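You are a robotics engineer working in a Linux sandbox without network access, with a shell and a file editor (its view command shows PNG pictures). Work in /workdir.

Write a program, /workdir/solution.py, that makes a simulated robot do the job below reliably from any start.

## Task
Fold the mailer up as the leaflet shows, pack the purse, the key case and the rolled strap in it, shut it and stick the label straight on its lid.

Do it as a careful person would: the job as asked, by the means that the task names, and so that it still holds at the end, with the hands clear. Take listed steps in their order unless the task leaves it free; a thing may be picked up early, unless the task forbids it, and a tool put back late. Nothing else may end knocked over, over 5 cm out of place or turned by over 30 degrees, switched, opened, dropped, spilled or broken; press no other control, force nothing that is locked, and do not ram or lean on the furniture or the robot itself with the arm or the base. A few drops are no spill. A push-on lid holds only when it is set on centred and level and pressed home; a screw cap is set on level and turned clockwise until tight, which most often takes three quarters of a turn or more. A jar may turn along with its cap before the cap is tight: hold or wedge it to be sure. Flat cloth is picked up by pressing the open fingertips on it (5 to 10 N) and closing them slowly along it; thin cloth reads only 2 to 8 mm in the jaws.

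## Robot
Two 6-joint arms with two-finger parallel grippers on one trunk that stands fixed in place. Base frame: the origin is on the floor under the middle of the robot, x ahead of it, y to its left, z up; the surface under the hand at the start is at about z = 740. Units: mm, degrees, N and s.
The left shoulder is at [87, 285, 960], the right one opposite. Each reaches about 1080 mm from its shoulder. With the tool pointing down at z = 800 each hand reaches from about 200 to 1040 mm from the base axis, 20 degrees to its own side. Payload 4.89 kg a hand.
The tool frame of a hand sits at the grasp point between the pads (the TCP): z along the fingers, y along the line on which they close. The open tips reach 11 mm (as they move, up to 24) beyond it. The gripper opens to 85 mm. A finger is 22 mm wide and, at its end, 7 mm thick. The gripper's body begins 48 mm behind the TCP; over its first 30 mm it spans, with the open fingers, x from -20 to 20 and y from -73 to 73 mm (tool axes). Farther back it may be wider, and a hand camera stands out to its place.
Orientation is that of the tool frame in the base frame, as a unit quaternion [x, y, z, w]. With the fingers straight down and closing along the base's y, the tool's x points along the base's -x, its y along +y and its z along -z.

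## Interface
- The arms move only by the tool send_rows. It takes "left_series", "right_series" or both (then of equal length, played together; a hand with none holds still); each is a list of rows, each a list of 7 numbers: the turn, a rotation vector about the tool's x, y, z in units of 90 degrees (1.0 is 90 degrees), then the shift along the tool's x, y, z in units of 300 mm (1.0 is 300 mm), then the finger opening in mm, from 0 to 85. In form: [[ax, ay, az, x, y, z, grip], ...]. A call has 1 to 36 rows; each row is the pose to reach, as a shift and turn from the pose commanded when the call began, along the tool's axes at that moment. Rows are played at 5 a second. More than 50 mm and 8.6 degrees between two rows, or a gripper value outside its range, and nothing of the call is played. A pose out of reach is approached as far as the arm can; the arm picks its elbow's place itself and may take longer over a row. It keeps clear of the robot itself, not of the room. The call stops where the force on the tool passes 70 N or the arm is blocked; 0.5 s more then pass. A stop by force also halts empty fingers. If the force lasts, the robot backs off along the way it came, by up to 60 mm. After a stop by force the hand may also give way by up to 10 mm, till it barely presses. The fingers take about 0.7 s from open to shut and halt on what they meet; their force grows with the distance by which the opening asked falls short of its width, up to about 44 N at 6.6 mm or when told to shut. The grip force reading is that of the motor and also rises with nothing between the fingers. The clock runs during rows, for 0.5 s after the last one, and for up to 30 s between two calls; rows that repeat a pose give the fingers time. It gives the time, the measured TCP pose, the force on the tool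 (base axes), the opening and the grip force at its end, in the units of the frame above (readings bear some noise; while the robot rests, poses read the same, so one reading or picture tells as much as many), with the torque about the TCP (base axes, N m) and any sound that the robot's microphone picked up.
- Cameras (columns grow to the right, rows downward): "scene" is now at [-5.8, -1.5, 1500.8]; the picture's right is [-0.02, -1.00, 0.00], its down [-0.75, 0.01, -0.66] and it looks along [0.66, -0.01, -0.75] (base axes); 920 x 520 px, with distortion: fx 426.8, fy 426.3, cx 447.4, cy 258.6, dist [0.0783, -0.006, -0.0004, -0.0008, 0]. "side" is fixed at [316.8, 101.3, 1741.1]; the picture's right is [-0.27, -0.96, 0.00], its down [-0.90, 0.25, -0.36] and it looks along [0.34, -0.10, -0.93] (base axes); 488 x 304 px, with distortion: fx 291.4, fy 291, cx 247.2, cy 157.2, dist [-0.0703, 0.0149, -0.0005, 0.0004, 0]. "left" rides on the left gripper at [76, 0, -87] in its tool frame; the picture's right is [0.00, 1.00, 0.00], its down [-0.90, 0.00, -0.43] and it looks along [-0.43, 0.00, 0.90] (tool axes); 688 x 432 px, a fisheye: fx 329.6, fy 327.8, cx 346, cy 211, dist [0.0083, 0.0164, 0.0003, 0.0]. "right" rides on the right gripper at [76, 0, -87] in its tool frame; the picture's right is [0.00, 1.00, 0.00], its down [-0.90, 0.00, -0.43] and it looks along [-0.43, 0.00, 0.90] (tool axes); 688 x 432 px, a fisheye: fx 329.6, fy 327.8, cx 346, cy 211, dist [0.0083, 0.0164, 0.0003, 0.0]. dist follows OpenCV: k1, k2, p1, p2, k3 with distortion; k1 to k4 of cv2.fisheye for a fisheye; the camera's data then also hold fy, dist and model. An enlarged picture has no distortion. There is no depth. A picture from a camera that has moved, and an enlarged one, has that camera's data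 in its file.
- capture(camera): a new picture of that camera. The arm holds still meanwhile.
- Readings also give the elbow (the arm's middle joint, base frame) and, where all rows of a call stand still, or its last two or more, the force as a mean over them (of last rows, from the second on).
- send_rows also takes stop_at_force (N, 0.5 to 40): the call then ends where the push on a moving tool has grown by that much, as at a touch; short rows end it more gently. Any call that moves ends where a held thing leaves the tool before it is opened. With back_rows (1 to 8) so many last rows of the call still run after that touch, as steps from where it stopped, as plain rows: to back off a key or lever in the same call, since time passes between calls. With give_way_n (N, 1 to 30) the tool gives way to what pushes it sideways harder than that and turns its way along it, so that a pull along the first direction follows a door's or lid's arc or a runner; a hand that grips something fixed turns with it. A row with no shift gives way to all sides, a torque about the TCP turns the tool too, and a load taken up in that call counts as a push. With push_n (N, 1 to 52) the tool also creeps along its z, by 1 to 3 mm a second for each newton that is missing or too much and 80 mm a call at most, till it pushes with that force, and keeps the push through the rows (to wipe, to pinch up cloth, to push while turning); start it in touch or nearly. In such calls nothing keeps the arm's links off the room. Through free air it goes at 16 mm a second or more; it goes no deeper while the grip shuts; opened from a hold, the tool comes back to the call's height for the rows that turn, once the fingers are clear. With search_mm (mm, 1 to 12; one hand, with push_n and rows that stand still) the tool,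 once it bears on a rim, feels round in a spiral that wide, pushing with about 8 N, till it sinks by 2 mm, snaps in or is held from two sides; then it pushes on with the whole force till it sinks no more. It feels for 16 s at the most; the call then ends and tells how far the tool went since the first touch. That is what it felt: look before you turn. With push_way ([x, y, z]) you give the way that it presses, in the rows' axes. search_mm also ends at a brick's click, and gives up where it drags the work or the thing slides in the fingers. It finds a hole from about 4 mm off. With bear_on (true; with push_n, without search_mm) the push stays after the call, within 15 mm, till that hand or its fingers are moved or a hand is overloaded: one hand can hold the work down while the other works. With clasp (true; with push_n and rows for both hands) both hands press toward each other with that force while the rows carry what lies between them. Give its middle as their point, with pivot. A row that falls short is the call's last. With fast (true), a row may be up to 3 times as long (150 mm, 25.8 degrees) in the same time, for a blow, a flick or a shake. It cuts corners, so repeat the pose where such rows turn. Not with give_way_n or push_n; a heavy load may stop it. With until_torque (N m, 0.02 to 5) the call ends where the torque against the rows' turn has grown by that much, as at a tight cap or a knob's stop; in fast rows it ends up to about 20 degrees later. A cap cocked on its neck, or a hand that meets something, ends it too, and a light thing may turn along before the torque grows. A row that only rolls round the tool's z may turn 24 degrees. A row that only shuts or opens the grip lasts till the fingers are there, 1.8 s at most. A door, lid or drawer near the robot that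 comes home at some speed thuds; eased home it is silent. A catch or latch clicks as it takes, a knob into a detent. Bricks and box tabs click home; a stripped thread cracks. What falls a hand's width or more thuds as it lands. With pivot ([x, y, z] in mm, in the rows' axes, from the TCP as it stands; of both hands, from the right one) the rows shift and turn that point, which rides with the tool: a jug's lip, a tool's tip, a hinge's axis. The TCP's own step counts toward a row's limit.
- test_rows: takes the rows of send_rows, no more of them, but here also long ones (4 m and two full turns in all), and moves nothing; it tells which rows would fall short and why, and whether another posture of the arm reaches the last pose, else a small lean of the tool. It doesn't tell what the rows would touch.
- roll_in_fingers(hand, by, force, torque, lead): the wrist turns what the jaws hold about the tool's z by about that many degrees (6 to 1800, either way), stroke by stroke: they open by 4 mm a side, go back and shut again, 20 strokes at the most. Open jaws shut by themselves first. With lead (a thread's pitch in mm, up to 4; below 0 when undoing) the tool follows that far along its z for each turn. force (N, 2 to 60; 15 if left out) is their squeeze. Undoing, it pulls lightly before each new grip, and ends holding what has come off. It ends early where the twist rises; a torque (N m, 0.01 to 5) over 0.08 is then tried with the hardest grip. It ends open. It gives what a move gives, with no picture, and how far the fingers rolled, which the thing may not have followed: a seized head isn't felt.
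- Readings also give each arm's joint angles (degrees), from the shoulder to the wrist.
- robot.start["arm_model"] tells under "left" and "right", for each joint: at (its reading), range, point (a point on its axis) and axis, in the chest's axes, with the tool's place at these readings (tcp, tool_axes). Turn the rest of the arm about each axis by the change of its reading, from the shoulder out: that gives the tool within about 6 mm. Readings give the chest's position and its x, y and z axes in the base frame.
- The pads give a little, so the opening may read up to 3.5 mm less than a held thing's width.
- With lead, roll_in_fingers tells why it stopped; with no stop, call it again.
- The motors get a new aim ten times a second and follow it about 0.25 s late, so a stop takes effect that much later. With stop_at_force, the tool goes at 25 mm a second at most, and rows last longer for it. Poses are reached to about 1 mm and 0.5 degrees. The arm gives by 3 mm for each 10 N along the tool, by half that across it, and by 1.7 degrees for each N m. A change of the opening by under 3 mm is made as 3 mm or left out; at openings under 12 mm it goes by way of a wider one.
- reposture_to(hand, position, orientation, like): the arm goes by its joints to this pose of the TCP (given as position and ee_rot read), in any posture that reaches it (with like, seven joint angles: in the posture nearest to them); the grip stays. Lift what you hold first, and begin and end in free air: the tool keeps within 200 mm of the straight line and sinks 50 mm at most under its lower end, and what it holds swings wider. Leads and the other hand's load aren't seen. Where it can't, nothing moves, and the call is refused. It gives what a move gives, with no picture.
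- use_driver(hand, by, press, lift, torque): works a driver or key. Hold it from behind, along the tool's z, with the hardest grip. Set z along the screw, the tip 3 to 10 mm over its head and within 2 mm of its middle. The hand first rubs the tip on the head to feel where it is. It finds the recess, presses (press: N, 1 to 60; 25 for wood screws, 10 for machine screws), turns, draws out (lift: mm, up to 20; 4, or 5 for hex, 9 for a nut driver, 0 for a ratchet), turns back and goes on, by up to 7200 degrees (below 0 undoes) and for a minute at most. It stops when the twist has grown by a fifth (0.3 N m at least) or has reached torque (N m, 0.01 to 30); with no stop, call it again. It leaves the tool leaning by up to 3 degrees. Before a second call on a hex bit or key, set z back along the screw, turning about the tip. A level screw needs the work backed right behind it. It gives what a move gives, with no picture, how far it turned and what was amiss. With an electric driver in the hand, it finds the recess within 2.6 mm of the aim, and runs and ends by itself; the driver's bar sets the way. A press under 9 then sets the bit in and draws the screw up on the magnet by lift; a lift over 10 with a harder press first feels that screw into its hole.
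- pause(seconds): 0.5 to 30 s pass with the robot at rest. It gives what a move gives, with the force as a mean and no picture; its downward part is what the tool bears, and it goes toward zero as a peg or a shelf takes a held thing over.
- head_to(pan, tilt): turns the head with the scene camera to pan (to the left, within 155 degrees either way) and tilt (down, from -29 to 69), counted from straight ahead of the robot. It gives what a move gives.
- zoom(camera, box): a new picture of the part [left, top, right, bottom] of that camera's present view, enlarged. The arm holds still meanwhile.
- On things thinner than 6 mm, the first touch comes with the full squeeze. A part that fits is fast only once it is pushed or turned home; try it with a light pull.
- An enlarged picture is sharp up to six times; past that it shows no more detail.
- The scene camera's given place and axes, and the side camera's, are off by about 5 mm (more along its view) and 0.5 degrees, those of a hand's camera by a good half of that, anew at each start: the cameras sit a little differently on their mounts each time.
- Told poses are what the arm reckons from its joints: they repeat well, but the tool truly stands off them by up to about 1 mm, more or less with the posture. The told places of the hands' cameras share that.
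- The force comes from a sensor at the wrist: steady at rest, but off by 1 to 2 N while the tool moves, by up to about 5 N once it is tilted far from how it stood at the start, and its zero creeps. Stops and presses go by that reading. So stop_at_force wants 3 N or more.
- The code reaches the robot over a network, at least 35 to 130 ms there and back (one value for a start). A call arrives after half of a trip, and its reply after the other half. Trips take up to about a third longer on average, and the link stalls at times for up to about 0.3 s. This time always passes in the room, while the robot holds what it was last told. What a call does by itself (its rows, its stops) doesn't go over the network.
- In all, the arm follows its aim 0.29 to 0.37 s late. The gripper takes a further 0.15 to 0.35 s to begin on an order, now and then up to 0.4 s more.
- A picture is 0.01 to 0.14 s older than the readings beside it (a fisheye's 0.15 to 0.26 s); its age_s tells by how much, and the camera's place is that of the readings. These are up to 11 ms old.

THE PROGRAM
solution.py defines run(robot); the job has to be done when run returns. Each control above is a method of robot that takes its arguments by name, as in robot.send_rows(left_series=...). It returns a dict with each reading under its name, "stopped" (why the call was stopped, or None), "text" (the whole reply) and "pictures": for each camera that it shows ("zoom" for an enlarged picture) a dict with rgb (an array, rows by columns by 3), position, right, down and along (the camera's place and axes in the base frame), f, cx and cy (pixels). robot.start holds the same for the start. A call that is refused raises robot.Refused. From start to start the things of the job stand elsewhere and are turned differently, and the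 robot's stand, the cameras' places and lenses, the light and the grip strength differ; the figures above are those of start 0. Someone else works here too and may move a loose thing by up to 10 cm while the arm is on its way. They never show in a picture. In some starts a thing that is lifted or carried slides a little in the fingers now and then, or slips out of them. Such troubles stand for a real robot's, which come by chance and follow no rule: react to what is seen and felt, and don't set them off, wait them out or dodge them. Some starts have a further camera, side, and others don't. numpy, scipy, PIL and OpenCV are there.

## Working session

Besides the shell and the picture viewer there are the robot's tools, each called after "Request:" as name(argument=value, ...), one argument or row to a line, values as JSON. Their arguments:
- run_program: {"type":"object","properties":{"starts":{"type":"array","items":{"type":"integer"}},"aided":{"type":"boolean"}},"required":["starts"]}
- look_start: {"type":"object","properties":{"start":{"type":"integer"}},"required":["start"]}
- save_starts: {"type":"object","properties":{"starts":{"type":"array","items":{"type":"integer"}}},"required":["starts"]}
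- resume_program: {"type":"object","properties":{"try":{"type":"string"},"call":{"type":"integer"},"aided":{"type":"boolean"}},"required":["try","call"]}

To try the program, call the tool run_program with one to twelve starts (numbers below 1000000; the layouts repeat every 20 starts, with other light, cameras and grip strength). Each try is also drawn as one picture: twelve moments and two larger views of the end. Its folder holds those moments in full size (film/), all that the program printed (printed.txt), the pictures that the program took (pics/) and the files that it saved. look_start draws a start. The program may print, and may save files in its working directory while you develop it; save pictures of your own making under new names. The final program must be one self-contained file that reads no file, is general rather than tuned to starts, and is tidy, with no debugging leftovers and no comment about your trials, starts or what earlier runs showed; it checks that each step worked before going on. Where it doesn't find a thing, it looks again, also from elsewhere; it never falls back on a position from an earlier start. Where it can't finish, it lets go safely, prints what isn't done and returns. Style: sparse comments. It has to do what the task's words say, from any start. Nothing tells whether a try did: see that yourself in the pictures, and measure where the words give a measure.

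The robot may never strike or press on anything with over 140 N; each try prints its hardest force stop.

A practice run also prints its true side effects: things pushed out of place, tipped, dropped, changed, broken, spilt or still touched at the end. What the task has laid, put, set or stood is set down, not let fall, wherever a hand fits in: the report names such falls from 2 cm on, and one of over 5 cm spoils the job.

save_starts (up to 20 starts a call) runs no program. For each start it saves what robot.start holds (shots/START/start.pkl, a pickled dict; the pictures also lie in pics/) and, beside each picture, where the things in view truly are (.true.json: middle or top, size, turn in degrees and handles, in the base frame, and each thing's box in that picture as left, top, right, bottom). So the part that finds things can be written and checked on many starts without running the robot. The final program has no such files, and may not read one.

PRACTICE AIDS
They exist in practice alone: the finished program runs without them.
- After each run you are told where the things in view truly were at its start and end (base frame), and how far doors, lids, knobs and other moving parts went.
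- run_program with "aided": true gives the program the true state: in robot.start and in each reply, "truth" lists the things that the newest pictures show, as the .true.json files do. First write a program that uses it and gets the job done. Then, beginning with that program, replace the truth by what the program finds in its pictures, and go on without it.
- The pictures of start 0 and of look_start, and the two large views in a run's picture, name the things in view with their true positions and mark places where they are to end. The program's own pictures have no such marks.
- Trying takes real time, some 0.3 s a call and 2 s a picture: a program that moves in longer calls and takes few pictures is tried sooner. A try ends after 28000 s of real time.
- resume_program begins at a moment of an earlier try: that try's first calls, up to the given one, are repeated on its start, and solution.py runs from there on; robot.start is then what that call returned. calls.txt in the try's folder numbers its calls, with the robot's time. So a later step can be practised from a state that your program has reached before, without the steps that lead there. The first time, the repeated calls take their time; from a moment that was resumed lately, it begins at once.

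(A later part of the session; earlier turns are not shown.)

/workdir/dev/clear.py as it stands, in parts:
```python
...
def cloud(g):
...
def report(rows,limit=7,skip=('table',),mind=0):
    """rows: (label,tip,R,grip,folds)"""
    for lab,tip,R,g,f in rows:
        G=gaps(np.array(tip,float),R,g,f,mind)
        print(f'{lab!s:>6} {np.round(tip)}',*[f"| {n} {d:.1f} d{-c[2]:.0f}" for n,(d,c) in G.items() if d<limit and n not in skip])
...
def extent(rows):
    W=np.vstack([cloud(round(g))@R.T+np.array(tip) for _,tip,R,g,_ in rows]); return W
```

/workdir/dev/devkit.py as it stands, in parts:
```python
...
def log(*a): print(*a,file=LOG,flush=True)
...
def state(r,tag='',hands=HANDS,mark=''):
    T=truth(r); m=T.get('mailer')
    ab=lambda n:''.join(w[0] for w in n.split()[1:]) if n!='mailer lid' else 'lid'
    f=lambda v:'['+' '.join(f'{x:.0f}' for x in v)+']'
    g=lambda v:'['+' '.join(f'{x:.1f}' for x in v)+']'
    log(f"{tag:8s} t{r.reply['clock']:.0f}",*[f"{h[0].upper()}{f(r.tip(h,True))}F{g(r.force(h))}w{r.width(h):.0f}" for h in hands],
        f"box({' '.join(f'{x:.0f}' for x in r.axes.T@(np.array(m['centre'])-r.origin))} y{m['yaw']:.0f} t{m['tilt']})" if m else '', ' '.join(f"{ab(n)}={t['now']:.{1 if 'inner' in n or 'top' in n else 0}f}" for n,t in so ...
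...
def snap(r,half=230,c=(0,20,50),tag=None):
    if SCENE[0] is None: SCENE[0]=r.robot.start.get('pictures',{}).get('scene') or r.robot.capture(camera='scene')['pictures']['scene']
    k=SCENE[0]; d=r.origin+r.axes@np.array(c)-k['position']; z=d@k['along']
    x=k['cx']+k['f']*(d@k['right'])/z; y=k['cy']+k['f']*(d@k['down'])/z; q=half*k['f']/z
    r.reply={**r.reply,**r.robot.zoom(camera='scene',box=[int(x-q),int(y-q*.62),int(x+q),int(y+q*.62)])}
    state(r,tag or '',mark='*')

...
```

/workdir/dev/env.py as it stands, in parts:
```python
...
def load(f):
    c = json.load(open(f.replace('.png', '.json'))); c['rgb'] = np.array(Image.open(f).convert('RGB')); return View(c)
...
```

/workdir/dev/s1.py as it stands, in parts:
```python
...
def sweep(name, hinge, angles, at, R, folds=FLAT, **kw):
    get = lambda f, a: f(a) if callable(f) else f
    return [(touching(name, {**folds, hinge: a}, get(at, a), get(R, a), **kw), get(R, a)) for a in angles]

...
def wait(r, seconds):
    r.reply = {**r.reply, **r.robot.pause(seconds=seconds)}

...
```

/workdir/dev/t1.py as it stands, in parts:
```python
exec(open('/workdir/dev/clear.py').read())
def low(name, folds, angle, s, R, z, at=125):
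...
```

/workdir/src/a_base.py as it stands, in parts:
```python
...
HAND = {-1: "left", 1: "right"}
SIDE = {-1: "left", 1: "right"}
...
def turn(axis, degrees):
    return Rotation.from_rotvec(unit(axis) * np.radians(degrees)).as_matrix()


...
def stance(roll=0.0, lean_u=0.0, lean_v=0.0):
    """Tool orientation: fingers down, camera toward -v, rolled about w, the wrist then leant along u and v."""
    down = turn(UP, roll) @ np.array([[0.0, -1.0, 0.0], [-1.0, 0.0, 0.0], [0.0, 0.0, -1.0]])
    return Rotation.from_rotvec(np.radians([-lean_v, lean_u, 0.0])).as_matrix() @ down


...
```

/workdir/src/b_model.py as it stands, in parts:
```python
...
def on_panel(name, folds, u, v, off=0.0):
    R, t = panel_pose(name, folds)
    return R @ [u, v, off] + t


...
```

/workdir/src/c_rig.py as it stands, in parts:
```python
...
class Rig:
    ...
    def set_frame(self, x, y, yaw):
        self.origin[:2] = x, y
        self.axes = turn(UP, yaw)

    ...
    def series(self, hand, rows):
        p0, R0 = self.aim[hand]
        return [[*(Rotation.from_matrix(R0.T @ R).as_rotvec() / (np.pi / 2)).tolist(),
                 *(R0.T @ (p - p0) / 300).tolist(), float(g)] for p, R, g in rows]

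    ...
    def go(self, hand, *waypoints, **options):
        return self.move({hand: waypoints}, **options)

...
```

```bash
cd /workdir && cat dev/devkit.py dev/s1.py dev/s2.py dev/s3.py dev/m.py dev/mk.sh dev/show.sh
```

```text
np.set_printoptions(precision=1, suppress=True, linewidth=200)
LOG=open('log.txt','w')
def log(*a): print(*a,file=LOG,flush=True)
NCALL=[0]
def _noted(s):
    NCALL[0]+=1
    for l in s.reply['text'].split('\n'):
        if not l.startswith(('left_','right_','chest','head','clock','left joints','right joints','stops so far')): log('   >',l[:200])
Rig.noted=_noted
def truth(r): return {t['name']:t for t in r.reply.get('truth',[])}
def truebox(r):
    t=truth(r)['mailer']; r.set_frame(t['centre'][0],t['centre'][1],t['yaw'])
def state(r,tag='',hands=HANDS,mark=''):
    T=truth(r); m=T.get('mailer')
    ab=lambda n:''.join(w[0] for w in n.split()[1:]) if n!='mailer lid' else 'lid'
    f=lambda v:'['+' '.join(f'{x:.0f}' for x in v)+']'
    g=lambda v:'['+' '.join(f'{x:.1f}' for x in v)+']'
    log(f"{tag:8s} t{r.reply['clock']:.0f}",*[f"{h[0].upper()}{f(r.tip(h,True))}F{g(r.force(h))}w{r.width(h):.0f}" for h in hands],
        f"box({' '.join(f'{x:.0f}' for x in r.axes.T@(np.array(m['centre'])-r.origin))} y{m['yaw']:.0f} t{m['tilt']})" if m else '', ' '.join(f"{ab(n)}={t['now']:.{1 if 'inner' in n or 'top' in n else 0}f}" for n,t in sorted(T.items()) if 'now' in t and abs(t['now'])>1.6)+mark)
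SCENE=[None]
def snap(r,half=230,c=(0,20,50),tag=None):
    if SCENE[0] is None: SCENE[0]=r.robot.start.get('pictures',{}).get('scene') or r.robot.capture(camera='scene')['pictures']['scene']
    k=SCENE[0]; d=r.origin+r.axes@np.array(c)-k['position']; z=d@k['along']
    x=k['cx']+k['f']*(d@k['right'])/z; y=k['cy']+k['f']*(d@k['down'])/z; q=half*k['f']/z
    r.reply={**r.reply,**r.robot.zoom(camera='scene',box=[int(x-q),int(y-q*.62),int(x+q),int(y+q*.62)])}
    state(r,tag or '',mark='*')

def run(robot):
    r = Rig(robot)
    if 'mailer' not in truth(r): r.reply = {**r.reply, **robot.capture(camera='scene')}
    truebox(r); state(r, 'start')
    try: main(r)
    except Trouble as e:
        log('TROUBLE', e); snap(r, tag='trouble')

def peek(r, cam, at, half=40):
    k = r.robot.capture(camera=cam)['pictures'][cam]
    d = r.origin + r.axes @ np.array(at, float) - k['position']
    x, y, z = d @ k['right'], d @ k['down'], d @ k['along']
    if cam in HANDS:
        rr = np.hypot(x, y); th = np.arctan2(rr, z); x, y = x / rr * th, y / rr * th
    else: x, y = x / z, y / z
    x, y, q = k['cx'] + k['f'] * x, k['cy'] + k['f'] * y, half * k['f'] / np.linalg.norm(d)
    H, W = k['rgb'].shape[:2]
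    try: r.reply = {**r.reply, **r.robot.zoom(camera=cam, box=[int(max(0, x - q)), int(max(0, y - q)), int(min(W, x + q)), int(min(H, y + q))])}
    except Exception as e: log(e)
    state(r, 'peek')

FLAT = {}
def grab(r, hand, u, v, R, grip, newtons, over=70):
    if over: r.go(hand, ([u, v, over], R, grip), ([u, v, 20],), ([u, v, 6],), (None,))
    r.bear(hand, newtons)

def let_go(r, hand, height=70):
    r.resync(hand)
    t = r.tip(hand)
    r.go(hand, (t + UP * 15,), ([t[0], t[1], height],), (None,), (None,))
    r.resync(hand)

def drag(r, hands, x, y, yaw):
    to = r.axes.T @ (np.array([x, y, r.origin[2]]) - r.origin)
    spin = Rotation.from_matrix(r.axes.T @ turn(UP, yaw)).as_rotvec()
    n = int(max(2, (np.linalg.norm(to) + 130 * abs(spin[2])) / 14)) + 1
    steps = [(to * f, Rotation.from_rotvec(spin * f).as_matrix()) for f in np.r_[1:n + 1, n] / n]
    r.move({h: [(t + Q @ r.tip(h), Q @ r.attitude(h)) for t, Q in steps] for h in hands}, push_n=10)
    r.set_frame(x, y, yaw)

def sweep(name, hinge, angles, at, R, folds=FLAT, **kw):
    get = lambda f, a: f(a) if callable(f) else f
    return [(touching(name, {**folds, hinge: a}, get(at, a), get(R, a), **kw), get(R, a)) for a in angles]

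def square(r, xe, y):
    r.move({HAND[s]: [([s * 125, 0, 70], stance(), 0)] for s in SIDE})
    r.move({HAND[s]: [([s * 125, 0, 20],), ([s * 125, 0, 6],), (None,)] for s in SIDE})
    r.move({h: [(None,)] * 5 for h in HANDS}, push_n=10); state(r, 'hold')
    drag(r, HANDS, xe + 86, y, -90); state(r, 'drag')
    r.move({h: [(r.tip(h) + UP * 10,), (r.tip(h) + UP * 70,)] for h in HANDS}); state(r, 'up')

def about_back(th, p):
    c = np.array([0, 54, 1.5]); return c + turn([-1, 0, 0], th) @ (p - c)

def tilt_floor(r):
    def at(th):
        Rr = stance(0, 5, -40 + th * 0.25)
        return about_back(th, touching('front', FLAT, (55, -97), turn([1, 0, 0], th) @ Rr)), Rr
    p0, R0 = at(0)
    RL = stance(-90, -10, 16)
    r.move({'left': [([-20, 88, 70], RL, 0)], 'right': [(p0 + [0, -45, 90], R0, 0), (p0 + [0, -35, -5],)]})
    grab(r, 'left', -20, 88, RL, 0, 25); state(r, 'hold')
    r.go('right', (p0 + [0, 0, -5],), *[at(a) for a in np.r_[0:86:5, 88]]); state(r, 'b0')
    r.go('right', *[at(a) for a in np.arange(80, 29, -10)], (at(30)[0] + [0, -60, 0],)); state(r, 'off')
    let_go(r, 'left', 110)
    R = stance()
    r.go('left', ([-55, 35, 110], R, 50), *[(about_back(a, np.array([-55, 26, 3.])) + UP * (3 + 7 * np.sin(np.radians(a))),) for a in np.arange(56, -1, -7)], (None,))
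    r.bear('left', 25); snap(r, tag='rocked')

def wait(r, seconds):
    r.reply = {**r.reply, **r.robot.pause(seconds=seconds)}

def front_wall(r):
    R = stance(0, 8, -40)
    Rf = lambda a: stance(0, 8, np.interp(a, [110, 160], [-40, -25]))
    way = sweep('front', 'front', np.r_[0:146:8, 151], (50, -97), Rf)
    p0 = way[0][0]
    r.go('right', (p0 + [0, -45, 60], R, 0), (p0 + [0, -35, -5],), (p0 + [0, 0, -5],), *way); state(r, 'fw')
    wait(r, 10); state(r, 'held')
    r.go('right', *way[-2:7:-2], (way[7][0] + [0, -30, 30],)); state(r, 'off')

def back_wall(r):
    let_go(r, 'left', 90)
    R = stance(0, 40, 0)
    way = sweep('tuck', 'back', np.r_[28:131:6], lambda a: (np.interp(a, [40, 90], [64, 50]), 232), R, also=('lid', 'right wing'))
    R2 = stance(0, 15, 22)
    down = [(touching('back', {'back': 128}, (np.interp(f, [0, 1], [50, 0]), np.interp(f, [0, 1], [232, 98])), Q, also=('lid', 'tuck', 'right wing')), Q)
            for f in np.linspace(0, 1, 9)[1:] for Q in [stance(0, 40 - 25 * f, 22 * f)]]
    last = sweep('back', 'back', np.r_[134:155:5], (0, 98), R2)
    p0 = way[0][0]
    r.move({'left': [([-175, 0, 70], stance(-90, -12), 0)], 'right': [([130, -100, 130], stance(0, 20, -20)), ([170, 100, 170], R), (p0 + [70, 0, 50],)]})
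    grab(r, 'left', -175, 0, stance(-90, -12), 0, 35); state(r, 'hold')
    r.go('right', (p0 + [35, 0, 0],), *way, *down, *last); state(r, 'bw')
    wait(r, 12); state(r, 'held')
    r.go('right', last[1], *down[::-1], *way[-3:5:-2]); r.shift('right', [90, 0, 20]); state(r, 'off')

def raise_outer(r, s):
    side = SIDE[s]
    R = lambda a: stance(0, 0, -40)
    way = sweep(side + ' inner', side + ' outer', np.r_[0:91:7.5, 94], lambda a: (s * 188, np.interp(a, [0, 60], [-35, -39])), R)
    p0 = way[0][0]
    r.go(HAND[s], (p0 + [0, -45, 80], R(0), 0), (p0 + [0, -35, -5],), (p0 + [0, 0, -5],), *way); snap(r, tag='outer')
    r.go(HAND[s], *way[-3:4:-2], (way[4][0] + [s * 20, -60, 20],)); state(r, 'off')

def chain(s, outer, over):
    top = min(90, over * 0.55); side = SIDE[s]
    return {side + ' outer': outer, side + ' top': top, side + ' inner': over - top}

def pinch_front(r, s, u=45):
    hand, R = HAND[s], stance(90 * s, 15 * s)
    at = np.array([s * u, -54, 22.])
    r.go(hand, (at + [0, -5, 70], R, 44), (at + [0, -4, 0],), (at, None, 10), (at, None, 0), (None,), (None,), (None,))
    state(r, 'pinch')

def unpinch(r, s):
    hand = HAND[s]
    t = r.tip(hand)
    r.go(hand, (t, None, 10), (t + [0, -3, 0], None, 40), (None,), (None,), (t + [0, -5, 75],))

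def carry(r, hand, x, y, yaw):
    to = r.axes.T @ (np.array([x, y, r.origin[2]]) - r.origin)
    Q = r.axes.T @ turn(UP, yaw)
    r.go(hand, (to + Q @ r.tip(hand), Q @ r.attitude(hand)), step=20, swing=4, carrying=True)
    r.set_frame(x, y, yaw)

def low(name, folds, angle, s, R, z, at=125):
    v = np.sign(NET[name][3][0, 1]); h = z
    for _ in range(3):
        p = touching(name, {**folds, name: angle}, (s * at, v * (54 + h)), R)
        h += z - p[2]
    return p, R

def front_ear(r, s):
    name, R = SIDE[s] + ' front ear', stance(0, 6 * s, 0)
    way = [low(name, {'front': 90}, a, s, R, 14) for a in np.r_[-32:171:12.5, 175]]
    p0 = way[0][0]
    r.go(HAND[s], (p0 + [s * 50, -10, 80], R, 0), (p0 + [s * 20, -10, 0],), *way); state(r, 'fe')
    r.go(HAND[s], *way[-3:7:-2], (way[8][0] + [s * 10, 0, 65],)); state(r, 'off')

def back_ear(r, s, bw):
    name, K = SIDE[s] + ' back ear', [-10, 15, 35, 60, 90, 140]
    R = lambda a: stance(0, s * np.interp(a, K, [41, 41, 38, 24, 8, 6]), np.interp(a, K, [8, -3, -15, -23, -18, -13]))
    way = [low(name, {'back': bw}, a, s, R(a), np.interp(a, [60, 140], [12, 7.5]), np.interp(a, [30, 70], [128, 126])) for a in np.r_[-7:171:12.5, 178]]
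    p0 = way[0][0] + [0, 24, 0]
    r.go(HAND[s], ([s * 175, 30, 100], R(-10)), (p0 + [s * 32, 0, 60],), (p0 + [s * 15, 0, 12],), (p0,), *way); state(r, 'be')
    r.go(HAND[s], *way[-3:4:-2], (way[5][0] + [s * 20, -20, 60],)); state(r, 'off')

def stand_back(r, s, bw):
    R = stance(0, 25 * s, 0)
    way = sweep(SIDE[s] + ' wing', 'back', np.r_[bw - 15:88:6, 88], (s * 114, 180), R)
    p0 = way[0][0]
    r.go(HAND[s], ([s * 175, 20, 125], R), (p0 + [s * 55, 0, 10],), *way); state(r, 'stand')
    r.go(HAND[s], *way[-3::-2], (p0 + [s * 55, 0, 10],)); state(r, 'off')

def roll_in(r, s):
    side, hand, R = SIDE[s], HAND[s], stance()
    def at(outer, over, grip):
        a = np.radians(outer)
        spot = (s * (206.5 - 13 * np.sin(a) + 10 * np.cos(a)), np.interp(outer, [60, 90], [-10, -5]))
        return touching(side + ' inner', chain(s, outer, over), spot, R, grip, finger=s), R, grip
    jaws = lambda inner, outer, z: ([s * (inner + outer) / 2, -3, z], R, outer - inner)
    way = [at(a, 0, np.interp(a, [40, 80], [15, 55])) for a in np.r_[30:91:10]] + [at(90, a, 55) for a in np.r_[10:101:10]]
    p0 = way[0][0]
    r.go(hand, (p0 + [s * 5, -60, 10], R, 15), (p0 + [s * 5, 0, 0],), *way); state(r, 'over')
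    tuck_wall(r, s)

def astride(s, gap, lean, depth, grip=None, out=94.8):
    """Jaws round a side wall: the outer pad lies on its top edge, `depth` from the tip."""
    R = stance(0, s * lean)
    return np.array([s * out, -3, 56]) + R[:, 2] * depth + s * R[:, 1] * gap / 2, R, gap if grip is None else grip

def tuck_wall(r, s):
    hand = HAND[s]
    r.go(hand, astride(s, 44, -3, 10, out=97), astride(s, 36, -7, 22, out=96), astride(s, 26, -12, 32), astride(s, 17.5, -14, 35), (None,), step=5, swing=3); state(r, 'in')
    r.go(hand, astride(s, 13, 0, 30), astride(s, 13, 0, 24), astride(s, 9.5, 0, 24, 7), (None,), (None,), step=5, swing=3); state(r, 'pinch')
    r.go(hand, astride(s, 9.5, 0, 53, 7), step=3); state(r, 'stroke')
    r.go(hand, astride(s, 9.5, 0, 46, 7), astride(s, 9.5, 0, 46, 24), (None,), astride(s, 9.5, 0, -25, 24)); state(r, 'off')

def local(r, t):
    return r.axes.T @ (np.array(t['centre']) - r.origin), wrap(t['yaw'] - np.degrees(np.arctan2(r.axes[1, 0], r.axes[0, 0])))

def pack(r, name, across, turned, to, lean, tilt=0, bite=13.5):
    t = truth(r)[name]; c, yaw = local(r, t); high = t['size'][2]
    yaw = 0 if name == 'rolled strap' else wrap(yaw + turned, 180)
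    R = stance(0, 0, lean); Q = turn(UP, yaw) @ R
    p = np.array([c[0], c[1], 9 + high - bite + abs(lean) * 0.1]); g = min(85, across + 24)
    gate = ([-215, -25, 105], R)
    r.go('left', gate, (p + UP * 90, Q, g), (p + UP * 30,), (p,), (None, None, across - 9), (None,), (None,), (None,)); state(r, 'grip')
    T = turn([0, 1, 0], tilt); edge = np.array([to[0] + np.sign(tilt) * (across / 2 - 4), to[1], 3])
    q = edge + T @ ([*to, p[2] - 6] - edge)
    if r.go('left', (p + UP * 30,), (p + UP * 90,), gate, ([q[0] * 0.7, min(q[1], -10), 100], T @ R), (q + [-q[0] * 0.15, 0, 30],), (q + UP * 6,), (None,), carrying=True): raise Trouble('slip')
    state(r, 'over')
    r.go('left', (q - UP * 4,), stop_at_force=4); state(r, 'down'); log(truth(r).get(name))
    r.go('left', (r.tip('left') + UP, None, r.width('left') + 6), (None,), (None,), (None,)); state(r, 'open')
    r.go('left', (q + T @ UP * 30,), ([q[0] * 0.7, min(q[1], -10), 110], R)); snap(r, half=150, c=(0, 0, 30), tag='packed')
    log(local(r, truth(r)[name]))

def main(r):
    r.move({'right': [([250, -60, 200],)], 'left': [([-400, -60, 250], stance())]}); snap(r)
    r.reply = {**r.reply, **r.robot.capture(camera='scene')}
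    T = truth(r)
    for a in (('purse', 50, 90, (-38, -14), 0, 9), ('rolled strap', 52, 0, (35, -15), 0, -9), ('key case', 72, 0, (0, 33), -25)):
        r.reply['truth'] = list(T.values()); pack(r, *a)
    r.go('left', ([-200, -60, 150],)); snap(r, half=150, c=(0, 0, 30), tag='packed')
#!/bin/bash
cd /workdir; cat src/[a-c]_*.py dev/devkit.py "$@" > solution.py; python3 -m py_compile solution.py
#!/bin/bash
cd /workdir; d=$(ls -d runs/*/ | tail -1); cat $d/log.txt; n=${3:-$(grep -c '\*$' $d/log.txt)}; python3 dev/mont.py pics/m.png ${1:-3} ${2:-600} $(ls $d/pics/*.png | grep -v /000_ | tail -$n)
```

```bash
cd /workdir && cat dev/m_fold2.py dev/clear.py dev/env.py; ls runs | tail -5; ls runs/042_start0 runs/042_start0/pics
```

```text
def swap(r, s):
    r.go(HAND[s], ([s * 170, -70, 115],))
    unpinch(r, -s); r.go(HAND[-s], ([-s * 170, -80, 115], stance(), 0)); state(r, 'free')
    pinch_front(r, s)

def main(r):
    let_go(r, 'left', 110); r.go('right', ([190, -40, 170], stance())); truebox(r); snap(r, tag='walls')
    pinch_front(r, 1)
    carry(r, 'right', 528 + 32, 25, -90); state(r, 'B')
    front_ear(r, -1); back_ear(r, -1, 86)
    swap(r, -1)
    front_ear(r, 1); back_ear(r, 1, 80); snap(r, tag='ears')
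    stand_back(r, 1, 72)
    r.go('right', ([180, -90, 120],))
    raise_outer(r, 1)
    swap(r, 1)
    raise_outer(r, -1)
    roll_in(r, -1)
    swap(r, -1)
    r.go('right', ([200, -90, 90],))
    roll_in(r, 1)
    r.go('right', ([200, -40, 150],)); snap(r, tag='done')
    carry(r, 'left', 528 + 85, 25, -90); snap(r, tag='C')
    unpinch(r, -1); r.go('left', ([-200, -60, 150],)); snap(r, tag='free')
    for n in ('purse', 'key case', 'rolled strap', 'mailer inside'): log(truth(r).get(n))
"""Offline clearance checks: hand cloud against the mailer's panels and boxes."""
import numpy as np, functools
exec(open('/workdir/src/a_base.py').read()); exec(open('/workdir/src/b_model.py').read())
np.set_printoptions(precision=1, suppress=True, linewidth=200)
@functools.lru_cache(None)
def cloud(g):
    P=[]; sh=24-tip_reach(g)
    for d in np.r_[0,1.5,3,5,6,7:113:2]:
        o=np.interp(d+sh*(d>49),[0,6,7,39,49,92,102,112],[g/2+6.5,g/2+6.5,g/2+13,g/2+13,30+.42*g,62+.13*g,62+.13*g,37])
        i=g/2 if d<42 else max(0,np.interp(d,[42,72-sh],[g/2,0 if g<30 else 15])) if d<72-sh else 0
        w=np.interp(d,[0,1.5,3,5,39,44],[6,9.6,10.6,11,11,13.5])
        for s in(-1,1):
            for y in np.linspace(i,o,max(2,int((o-i)/3))):
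                ww=19.5 if d>42 and y<20+g/2*np.interp(d,[42,95],[1,0]) else w
                if d>80 and y<30: ww=max(ww,np.interp(d,[90,112],[19.5,32]))
                for x in((-ww,0,ww) if y not in(i,o) else np.linspace(-ww,ww,7)): P.append([x,s*y,-d])
    for d in np.r_[112:320:4]-sh:
        r=np.interp(d+sh,[112,160,200,215],[37.5,38,42,58])
        P+=[[r*np.cos(a),r*np.sin(a),-d] for a in np.arange(0,6.28,.1)]
    for x in np.r_[62:101:4]:
        for y in(-13,0,13): P+=[[x,y,-d+sh] for d in np.r_[104:145:4]]
    for x in np.r_[36:70:4]: P+=[[x,y,-d+sh] for y in(-6,6) for d in(122,132,142)]
    for x in(-57,-47): P+=[[x,y,-d+sh] for y in np.r_[-20:21:5] for d in np.r_[104:151:4]]
    return np.array(P)
def poly_dist(outline,q):
    e=np.roll(outline,-1,0)-outline; rel=q[:,None]-outline
    t=np.clip((rel*e).sum(2)/(e*e).sum(1),0,1)
    return np.where(inside(outline,q),0,np.linalg.norm(rel-t[...,None]*e,axis=2).min(1))
def gaps(tip,R,g,folds,mind=0):
    C=cloud(round(g)); C=C[-C[:,2]>=mind]; W=C@R.T+tip; out={}
    for n in NET:
        P,t=panel_pose(n,folds); L=(W-t)@P
        k=np.abs(L[:,2])<40
        if not k.any(): continue
        d=np.hypot(poly_dist(NET[n][3],L[k,:2]),np.maximum(np.abs(L[k,2])-1.5,0)); i=d.argmin()
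        out[n]=(d[i],C[k][i])
    out['table']=(W[:,2].min(),C[W[:,2].argmin()])
    return out
def report(rows,limit=7,skip=('table',),mind=0):
    """rows: (label,tip,R,grip,folds)"""
    for lab,tip,R,g,f in rows:
        G=gaps(np.array(tip,float),R,g,f,mind)
        print(f'{lab!s:>6} {np.round(tip)}',*[f"| {n} {d:.1f} d{-c[2]:.0f}" for n,(d,c) in G.items() if d<limit and n not in skip])
def depth_behind(tip,R,g,folds,name):
    """how far the hand reaches behind (outer side) / in front of a panel's mid plane, within its outline"""
    W=cloud(round(g))@R.T+tip; P,t=panel_pose(name,folds); L=(W-t)@P; k=inside(NET[name][3],L[:,:2])
    return (L[k,2].min(),L[k,2].max()) if k.any() else (np.nan,np.nan)
def extent(rows):
    W=np.vstack([cloud(round(g))@R.T+np.array(tip) for _,tip,R,g,_ in rows]); return W
import glob, json, pickle
from PIL import Image
for _f in sorted(glob.glob('/workdir/src/*.py')): exec(compile(open(_f).read(), _f, 'exec'))
np.set_printoptions(precision=1, suppress=True, linewidth=200)
def load(f):
    c = json.load(open(f.replace('.png', '.json'))); c['rgb'] = np.array(Image.open(f).convert('RGB')); return View(c)
def things(k):
    T = {}
    for f in glob.glob(f'/workdir/shots/{k}/pics/*.true.json'):
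        for t in json.load(open(f))['things']: T[t['name']] = t
    return T
def sheet(images, cols, out='/workdir/pics/m.png'):
    h = max(i.shape[0] for i in images); w = max(i.shape[1] for i in images)
    S = np.zeros((h * -(-len(images) // cols), w * cols, 3), np.uint8)
    for n, i in enumerate(images):
        if i.ndim == 2: i = np.dstack([i] * 3)
        S[n // cols * h:n // cols * h + i.shape[0], n % cols * w:n % cols * w + i.shape[1]] = np.clip(i, 0, 255)
    Image.fromarray(S).save(out)
038_start0
039_start0
040_start0
041_start0
042_start0
runs/042_start0:
calls.txt
film
film.png
log.txt
pics
printed.txt
solution.py

runs/042_start0/pics:
138_zoom.json
138_zoom.png
140_scene.json
140_scene.png
141_zoom.json
141_zoom.png
142_scene.json
142_scene.png
149_zoom.json
149_zoom.png
156_zoom.json
156_zoom.png
162_zoom.json
162_zoom.png
164_zoom.json
164_zoom.png
```

View /workdir/runs/042_start0/pics/164_zoom.png

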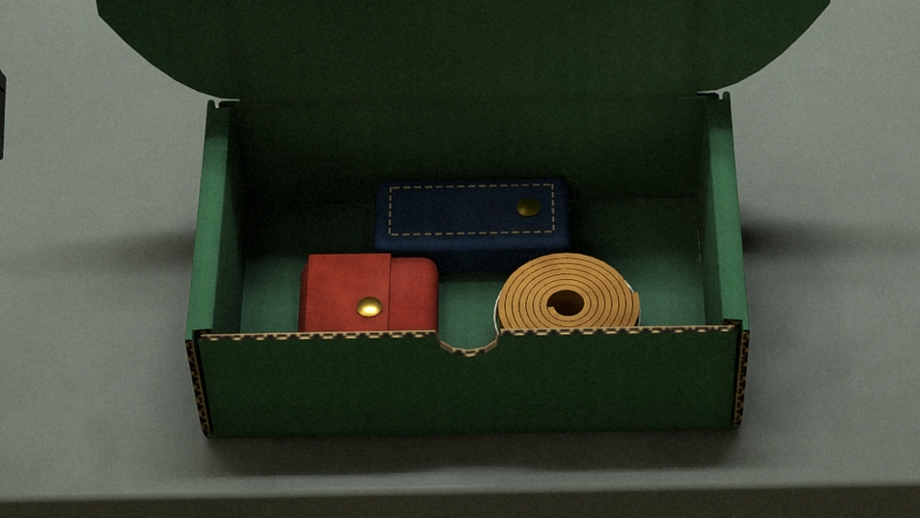

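```bash
cd /workdir && tail -5 runs/042_start0/calls.txt; cat runs/042_start0/log.txt | tail -8; ls start0/pics; python3 -c "
import json
for t in json.load(open('shots/0/pics/000_scene.true.json'))['things']: print(t)
"
```

```text
122 308.1 s send_rows
123 309.4 s send_rows
124 309.6 s zoom
125 311.4 s send_rows
126 311.5 s zoom
over     t305 L[0 33 15]F[-0.5 -0.1 0.6]w72 R[250 -60 200]F[-0.3 0.3 -0.1]w24 box(0 1 1 y-90 t0) bw=89 fw=90 liw=93.5 low=90 lwt=85.7 rfe=90 riw=98.8 row=90 rwt=80.3
   > stopped in row 1 (left hand): the force on the tool changed by as much as was asked; the commanded pose now lies on the row's line, as far along as the tool got
down     t306 L[-0 34 10]F[-0.1 0.4 1.3]w72 R[250 -60 200]F[-0.3 0.1 -0.1]w24 box(0 1 1 y-90 t0) bw=89 fw=90 lfe=90 liw=93.5 low=90 lwt=85.7 riw=98.8 row=90 rwt=80.3
{'name': 'key case', 'centre': [646.0, 25.0, 752.0], 'size': [72.0, 34.0, 18.0], 'yaw': -90.0, 'tilt': 0, 'foot_top_z': [743.0, 761.0]}
open     t308 L[0 33 11]F[0.1 -0.2 0.9]w79 R[250 -60 200]F[-0.3 -0.2 -0.1]w24 box(0 1 1 y-90 t0) bw=89 fw=90 lfe=90 liw=93.5 low=90 lwt=85.7 riw=98.8 row=90 rwt=80.3
packed   t309 L[-1 -11 110]F[-0.2 -0.1 -0.2]w79 R[250 -60 200]F[-0.6 0.0 -0.1]w24 box(0 1 1 y-90 t0) bw=89 fw=90 liw=93.5 lwt=85.7 riw=98.8 rwt=80.3*
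(array([ 0., 33., 12.]), np.float64(0.0))
packed   t311 L[-200 -60 149]F[0.2 -0.3 0.6]w79 R[250 -60 200]F[-0.3 -0.5 -0.1]w24 box(0 1 1 y-90 t0) lfe=90 liw=93.5 low=90 lwt=85.7 rwt=80.3*
000_left.json
000_left.png
000_right.json
000_right.png
000_scene.json
000_scene.png
000_side.json
000_side.png
{'name': 'mailer', 'centre': [637.0, 42.0, 741.0], 'size': [186.0, 108.0, 3.0], 'yaw': -81.0, 'tilt': 0, 'foot_top_z': [740.0, 743.0], 'box': [382, 243, 469, 290]}
{'name': 'purse', 'centre': [617.0, 347.0, 758.0], 'size': [56.0, 50.0, 19.0], 'yaw': -77.0, 'tilt': 0, 'foot_top_z': [749.0, 767.0], 'box': [272, 258, 300, 282]}
{'name': 'mailer inside', 'top': [641.0, 43.0, 743.0], 'size': [142.0, 81.0], 'yaw': -81.0}
{'name': 'key case', 'centre': [702.0, 357.0, 758.0], 'size': [72.0, 34.0, 18.0], 'yaw': -88.0, 'tilt': 0, 'foot_top_z': [749.0, 767.0], 'box': [273, 235, 308, 250]}
{'name': 'rolled strap', 'centre': [786.0, 366.0, 759.0], 'size': [52.0, 52.0, 20.0], 'yaw': 97.0, 'tilt': 0, 'foot_top_z': [749.0, 769.0], 'box': [282, 207, 306, 227]}
{'name': 'label', 'centre': [633.0, -272.0, 815.0], 'size': [80.0, 46.0, 0.0], 'yaw': -82.0, 'tilt': 0, 'foot_top_z': [815.0, 816.0], 'box': [547, 233, 589, 252]}
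{'name': 'label feeder', 'centre': [692.0, -263.0, 777.0], 'size': [120.0, 118.0, 75.0], 'yaw': -82.0, 'tilt': 0, 'foot_top_z': [740.0, 815.0], 'box': [522, 204, 591, 264]}
{'name': 'mailer right inner wall', 'centre': [665.0, -138.0, 741.0], 'handles': [[668.0, -157.0, 741.0]], 'moves': 'turns', 'axis': [-0.99, -0.15, 0.0], 'pivot': [661.0, -111.0, 741.0], 'now': 0.0, 'shut_open': [90.0, 0.0], 'box': [485, 239, 517, 274]}
{'name': 'mailer right wall top', 'centre': [660.0, -108.0, 741.0], 'moves': 'turns', 'axis': [-0.99, -0.15, 0.0], 'pivot': [660.0, -104.0, 741.0], 'now': 0.0, 'shut_open': [90.0, 0.0], 'box': [482, 240, 495, 274]}
{'name': 'mailer right front ear', 'centre': [575.0, -82.0, 741.0], 'handles': [[582.0, -100.0, 741.0]], 'moves': 'turns', 'axis': [-0.99, -0.15, 0.0], 'pivot': [570.0, -59.0, 741.0], 'now': -0.0, 'shut_open': [90.0, 0.0], 'box': [468, 276, 493, 297]}
{'name': 'mailer right outer wall', 'centre': [655.0, -77.0, 741.0], 'moves': 'turns', 'axis': [-0.99, -0.15, 0.0], 'pivot': [651.0, -50.0, 741.0], 'now': -0.0, 'shut_open': [90.0, 0.0], 'box': [460, 240, 493, 278]}
{'name': 'mailer right back ear', 'centre': [734.0, -58.0, 741.0], 'handles': [[733.0, -77.0, 741.0]], 'moves': 'turns', 'axis': [-0.99, -0.15, 0.0], 'pivot': [732.0, -34.0, 741.0], 'now': 0.0, 'shut_open': [90.0, 0.0], 'box': [455, 227, 478, 243]}
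{'name': 'mailer front wall', 'centre': [557.0, 30.0, 741.0], 'moves': 'turns', 'axis': [-0.15, 0.99, 0.0], 'pivot': [584.0, 34.0, 741.0], 'now': -0.0, 'shut_open': [90.0, 0.0], 'box': [387, 278, 473, 310]}
{'name': 'mailer left inner wall', 'centre': [610.0, 222.0, 741.0], 'handles': [[607.0, 241.0, 741.0]], 'moves': 'turns', 'axis': [0.99, 0.15, 0.0], 'pivot': [614.0, 196.0, 741.0], 'now': 0.0, 'shut_open': [90.0, 0.0], 'box': [331, 257, 358, 295]}
{'name': 'order board', 'centre': [702.0, 357.0, 744.0], 'size': [130.0, 260.0, 9.0], 'yaw': -83.0, 'tilt': 0, 'foot_top_z': [740.0, 749.0], 'box': [254, 205, 324, 294]}
{'name': 'mailer right lid wing', 'centre': [813.0, -34.0, 741.0], 'handles': [[827.0, -50.0, 741.0]], 'moves': 'turns', 'axis': [-0.99, -0.15, 0.0], 'pivot': [808.0, -15.0, 741.0], 'now': 0.0, 'shut_open': [90.0, 0.0], 'box': [445, 202, 466, 228]}
```

```bash
cd /workdir && cat > dev/s4.py <<'EOF'

ERECT = {'front': 90, 'back': 90, **{f'{s} {n}': 90 for s in SIDE.values() for n in ('front ear', 'back ear', 'outer', 'top', 'inner')}}

def on_tuck(lid, tuck, phi, roll):
    folds = {**ERECT, 'lid': lid, 'tuck': tuck}
    return on_panel('tuck', folds, 45, 212 + 15), turn([1, 0, 0], lid + tuck) @ stance(roll, phi)

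def probe(r, hand, *way):
    rows = r.rows(hand, way, 150, 25)
    t = r.robot.test_rows(**{hand + '_series': r.series(hand, rows)})['text']
    return len(rows), t
EOF
cat > dev/m.py <<'EOF'

def main(r):
    for x in (480, 560, 613, 680):
        r.set_frame(x, 25, -90)
        for roll in (-90, 90):
            for phi in (30, 45, 60, 75):
                n, t = probe(r, 'right', *[on_tuck(0, b, phi, roll) for b in (0, 20, 40, 50, 60, 70, 80, 90, 100)])
                log(x, roll, phi, n, t.replace('\n', ' | ')[:260])
EOF
dev/mk.sh dev/s1.py dev/s2.py dev/s3.py dev/s4.py dev/m.py
```

```text
(no output)
```

Request:
resume_program(
  try="042_start0",
  call=126,
  aided=true,
)

```text
start 0: the program ran to its end; ended at 316 s after 32 calls; force stops 0; side effects: none; picture: runs/043_start0/film.png
truly, at the start (base frame, mm): mailer middle [637.0, 42.0, 741.0], turned -81.0 degrees; purse middle [617.0, 347.0, 758.0], turned -77.0 degrees; mailer inside top [641.0, 43.0, 743.0], turned -81.0 degrees; key case middle [702.0, 357.0, 758.0], turned -88.0 degrees; rolled strap middle [786.0, 366.0, 759.0], turned 97.0 degrees; label middle [633.0, -272.0, 815.0], turned -82.0 degrees; label feeder middle [692.0, -263.0, 777.0], turned -82.0 degrees; mailer right inner wall middle [665.0, -138.0, 741.0], turned to 0.0 degrees (shut 90.0, open 0.0); mailer right wall top middle [660.0, -108.0, 741.0], turned to 0.0 degrees (shut 90.0, open 0.0); mailer right front ear middle [575.0, -82.0, 741.0], turned to -0.0 degrees (shut 90.0, open 0.0); mailer right outer wall middle [655.0, -77.0, 741.0], turned to -0.0 degrees (shut 90.0, open 0.0); mailer right back ear middle [734.0, -58.0, 741.0], turned to 0.0 degrees (shut 90.0, open 0.0);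 mailer front wall middle [557.0, 30.0, 741.0], turned to -0.0 degrees (shut 90.0, open 0.0); mailer left inner wall middle [610.0, 222.0, 741.0], turned to 0.0 degrees (shut 90.0, open 0.0); order board middle [702.0, 357.0, 744.0], turned -83.0 degrees; mailer right lid wing middle [813.0, -34.0, 741.0], turned to 0.0 degrees (shut 90.0, open 0.0)
truly, at the end (base frame, mm): mailer middle [614.0, 25.0, 741.0], turned -90.0 degrees; purse middle [600.0, 62.0, 752.0], turned 0.0 degrees; mailer inside top [618.0, 25.0, 743.0], turned -90.0 degrees; key case middle [647.0, 25.0, 752.0], turned -90.0 degrees; rolled strap middle [599.0, -8.0, 753.0], turned 97.0 degrees; label middle [633.0, -272.0, 815.0], turned -82.0 degrees; mailer left lid wing middle [669.0, 127.0, 850.0], turned to 0.4 degrees (shut 90.0, open 0.0); mailer left wall top middle [614.0, 115.0, 797.0], turned to 85.7 degrees (shut 90.0, open 0.0); mailer left front ear middle [584.0, 115.0, 768.0], turned to 89.5 degrees (shut 90.0, open 0.0); mailer left outer wall middle [614.0, 118.0, 769.0], turned to 89.5 degrees (shut 90.0, open 0.0); mailer left inner wall middle [614.0, 111.0, 770.0], turned to 93.5 degrees (shut 90.0, open 0.0); mailer right lid wing middle [669.0, -77.0, 850.0], turned to 0.2 degrees (shut 90.0, open 0.0); mailer tuck flap middle [669.0, 25.0, 925.0], turned to 0.0 degrees (shut 90.0, open 0.0); label feeder middle [692.0, -263.0, 777.0], turned -82.0 degrees; mailer front wall middle [560.0, 25.0, 769.0], turned to 90.2 degrees (shut 90.0, open 0.0); mailer right wall top middle [614.0, -66.0, 797.0], turned to 80.3 degrees (shut 90.0, open 0.0)
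truly, parts that move: mailer right inner wall turns from 90 (shut) to 0 (open) degrees: 0 at the start, 0 to 98.9 on the way, 98.8 at the end; mailer right wall top turns from 90 (shut) to 0 (open) degrees: 0 at the start, 0 to 80.4 on the way, 80.3 at the end; mailer right front ear turns from 90 (shut) to 0 (open) degrees: -0 at the start, -0 to -0 on the way, -0 at the end; mailer right outer wall turns from 90 (shut) to 0 (open) degrees: -0 at the start, -0 to 89.6 on the way, 89.6 at the end; mailer right back ear turns from 90 (shut) to 0 (open) degrees: 0 at the start, 0 to 0 on the way, 0 at the end; mailer front wall turns from 90 (shut) to 0 (open) degrees: -0 at the start, -0 to 90.2 on the way, 90.2 at the end; mailer left inner wall turns from 90 (shut) to 0 (open) degrees: 0 at the start, 0 to 93.5 on the way, 93.5 at the end; mailer right lid wing turns from 90 (shut) to 0 (open) degrees: 0 at the start, 0 to 0.2 on the way, 0.2 at the end
```

```bash
cd /workdir && cat $(ls -d runs/*/ | tail -1)/log.txt
```

```text
start    t312 L[-201 -61 145]F[0.1 -0.0 0.3]w79 R[250 -61 200]F[-0.0 -0.3 -0.3]w24 box(0 0 1 y-90 t0) fw=90 lfe=90 liw=93.5 low=90 lwt=85.7 rwt=80.3
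480 -90 30 12 right hand would fall short: row 12 (row 12: joint 4 at its end (1 is at the shoulder); short by 8.0 mm and 12.0 degrees; another posture of the arm reaches the last pose)
480 -90 45 12 right hand would fall short: row 12 (row 12: joint 4 at its end (1 is at the shoulder); short by 8.0 mm and 13.0 degrees; another posture of the arm reaches the last pose)
480 -90 60 13 right hand would fall short: row 13 (row 13: joint 4 at its end (1 is at the shoulder); short by 5.0 mm and 7.0 degrees; another posture of the arm reaches the last pose)
480 -90 75 13 every row is in reach
480 90 30 12 right hand would fall short: row 12 (row 12: joint 4 at its end (1 is at the shoulder); short by 8.0 mm and 12.0 degrees; another posture of the arm reaches the last pose)
480 90 45 12 right hand would fall short: row 12 (row 12: joint 4 at its end (1 is at the shoulder); short by 8.0 mm and 13.0 degrees; another posture of the arm reaches the last pose)
480 90 60 13 right hand would fall short: row 13 (row 13: joint 4 at its end (1 is at the shoulder); short by 5.0 mm and 9.0 degrees; another posture of the arm reaches the last pose)
480 90 75 13 every row is in reach
560 -90 30 12 every row is in reach
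560 -90 45 12 every row is in reach
560 -90 60 13 every row is in reach
560 -90 75 13 every row is in reach
560 90 30 12 every row is in reach
560 90 45 12 every row is in reach
560 90 60 13 every row is in reach
560 90 75 13 every row is in reach
613 -90 30 12 every row is in reach
613 -90 45 12 every row is in reach
613 -90 60 13 every row is in reach
613 -90 75 13 every row is in reach
613 90 30 12 every row is in reach
613 90 45 12 every row is in reach
613 90 60 13 every row is in reach
613 90 75 13 every row is in reach
680 -90 30 12 every row is in reach
680 -90 45 12 every row is in reach
680 -90 60 13 every row is in reach
680 -90 75 13 every row is in reach
680 90 30 12 every row is in reach
680 90 45 12 every row is in reach
680 90 60 13 every row is in reach
680 90 75 13 every row is in reach
```

```bash
cd /workdir && cat > dev/s4.py <<'EOF'

ERECT = {'front': 90, 'back': 90, **{f'{s} {n}': 90 for s in SIDE.values() for n in ('front ear', 'back ear', 'outer', 'top', 'inner')}}

def probe(r, hand, *way):
    rows = r.rows(hand, way, 150, 25)
    t = r.robot.test_rows(**{hand + '_series': r.series(hand, rows)})['text']
    return len(rows), t

def hold_front(r, s, u=28, z=28):
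    hand, R = HAND[s], stance(90 * s, 20 * s)
    at = np.array([s * u, -54, z * 1.0])
    r.go(hand, (at + [s * 25, -5, 70], R, 30), (at + [0, -1, 0],), (at, None, 10), (at, None, 0), (None,), (None,), (None,))
    state(r, 'pinch')

def on_tuck(tuck, lid=0, phi=40, back=0):
    R = turn([1, 0, 0], lid + tuck) @ stance(90, phi)
    return on_panel('tuck', {**ERECT, 'lid': lid, 'tuck': tuck}, 35, 212 + 16) - R[:, 2] * back, R

def fold_tuck(r, most=92):
    r.go('right', (*on_tuck(0, back=75), 40), on_tuck(0), (None, None, 10), (None, None, 0), (None,), (None,), (None,)); state(r, 'pinch')
    r.go('right', *[on_tuck(a) for a in np.linspace(0, most, 14)[1:]]); snap(r, tag='tuck')
    r.go('right', *[on_tuck(a) for a in np.linspace(most, most * 0.55, 7)[1:]], (None, None, 24), (None,), (None,), on_tuck(most * 0.55, back=70)); snap(r, tag='off')

def wing_way(s, most=172, lid=0):
    K = [-10, 45, 90, 135, 175]
    R = lambda a: stance(0, s * np.interp(a, K, [12, 24, 28, 24, 16]), np.interp(a, K, [18, 12, 0, -22, -32]))
    angles = np.r_[-10:most - 5:12, most]
    return angles, sweep(SIDE[s] + ' wing', SIDE[s] + ' wing', angles, (s * 117, 156), R, folds={**ERECT, 'lid': lid})

def fold_wing(r, s, most=172):
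    _, way = wing_way(s, most)
    p0, R0 = way[0]
    r.go(HAND[s], ([s * 190, 0, 150], R0, 0), (p0 + [s * 55, 15, 10],), (p0 + [0, 10, 0],), *way[:5]); state(r, 'w40')
    r.go(HAND[s], *way[5:9]); state(r, 'w86')
    r.go(HAND[s], *way[9:13]); state(r, 'w134')
    r.go(HAND[s], *way[13:]); snap(r, tag='wing')
    wait(r, 4); state(r, 'held')
    r.go(HAND[s], *way[-3:5:-2], (way[6][0] + [s * 50, 0, 20],)); snap(r, tag='off')
EOF
cat > dev/m.py <<'EOF'

def main(r):
    hold_front(r, -1)
    fold_tuck(r)
    fold_wing(r, 1)
EOF
cat > dev/t3.py <<'EOF'
exec(open('/workdir/dev/clear.py').read())
FLAT={}
src=open('/workdir/dev/s1.py').read(); exec(src); exec(open('/workdir/dev/s4.py').read())
from scipy.spatial import cKDTree
H=cloud(3)@stance(-90,-20).T+[-28,-54,28]; T=cKDTree(H)
rows=[(a,*on_tuck(a),3,{**ERECT,'tuck':a}) for a in (0,30,60,92,100)]
report(rows,limit=10,skip=('table','tuck')); print(T.query(extent(rows))[0].min())
A,way=wing_way(1)
rows=[(a,p,R,0,{**ERECT,'tuck':50,'right wing':a}) for a,(p,R) in zip(A,way)]
report(rows,limit=10,mind=25); print(T.query(extent(rows))[0].min())
EOF
python3 dev/t3.py; dev/mk.sh dev/s1.py dev/s2.py dev/s3.py dev/s4.py dev/m.py
```

```text
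     0 [ 35.  54. 176.]
    30 [ 35.  46. 173.]
    60 [ 35.  40. 168.] | lid 9.7 d2
    92 [ 35.  38. 159.] | lid 9.2 d2
   100 [ 35.  38. 157.] | lid 7.9 d2
63.8215203496324
   -10 [114.  72. 104.] | right wing 5.9 d25
     2 [117.  64. 104.] | right wing 6.1 d25
    14 [119.  57. 103.] | right wing 5.8 d25
    26 [119.  50. 104.] | right wing 6.5 d25
    38 [118.  43. 104.] | right wing 7.3 d25
    50 [115.  36. 104.] | right wing 7.7 d25
    62 [110.  29. 104.] | right wing 7.9 d25
    74 [103.  23. 104.] | right wing 8.1 d25
    86 [ 94.  19. 103.] | right wing 7.6 d25
    98 [ 88.  18. 104.] | tuck 5.8 d65 | right wing 8.3 d25
   110 [ 81.  17. 104.] | tuck 4.3 d69 | right wing 8.4 d25
   122 [ 74.  17. 104.] | tuck 8.1 d69 | right wing 8.9 d25
   134 [ 66.  20. 104.] | right wing 9.6 d25
   146 [ 59.  25. 104.] | right wing 9.7 d25
   158 [ 53.  31. 103.] | tuck 6.8 d81 | right wing 9.8 d25
   172 [ 48.  40. 103.] | tuck 3.8 d81
37.85237549596918
```

```bash
cd /workdir && sed -i 's/\[12, 24, 28, 24, 16\]), np.interp(a, K, \[18, 12, 0, -22, -32\])/[12, 25, 33, 29, 22]), np.interp(a, K, [18, 10, -4, -25, -36])/' dev/s4.py && python3 dev/t3.py | tail -8; dev/mk.sh dev/s1.py dev/s2.py dev/s3.py dev/s4.py dev/m.py
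```

```text
    98 [ 86.  18. 104.] | right wing 9.8 d25
   110 [ 80.  17. 104.]
   122 [ 72.  18. 104.]
   134 [ 65.  21. 104.]
   146 [ 58.  26. 104.]
   158 [ 52.  32. 103.]
   172 [ 48.  41. 103.] | tuck 9.3 d81
44.746686364300395
```

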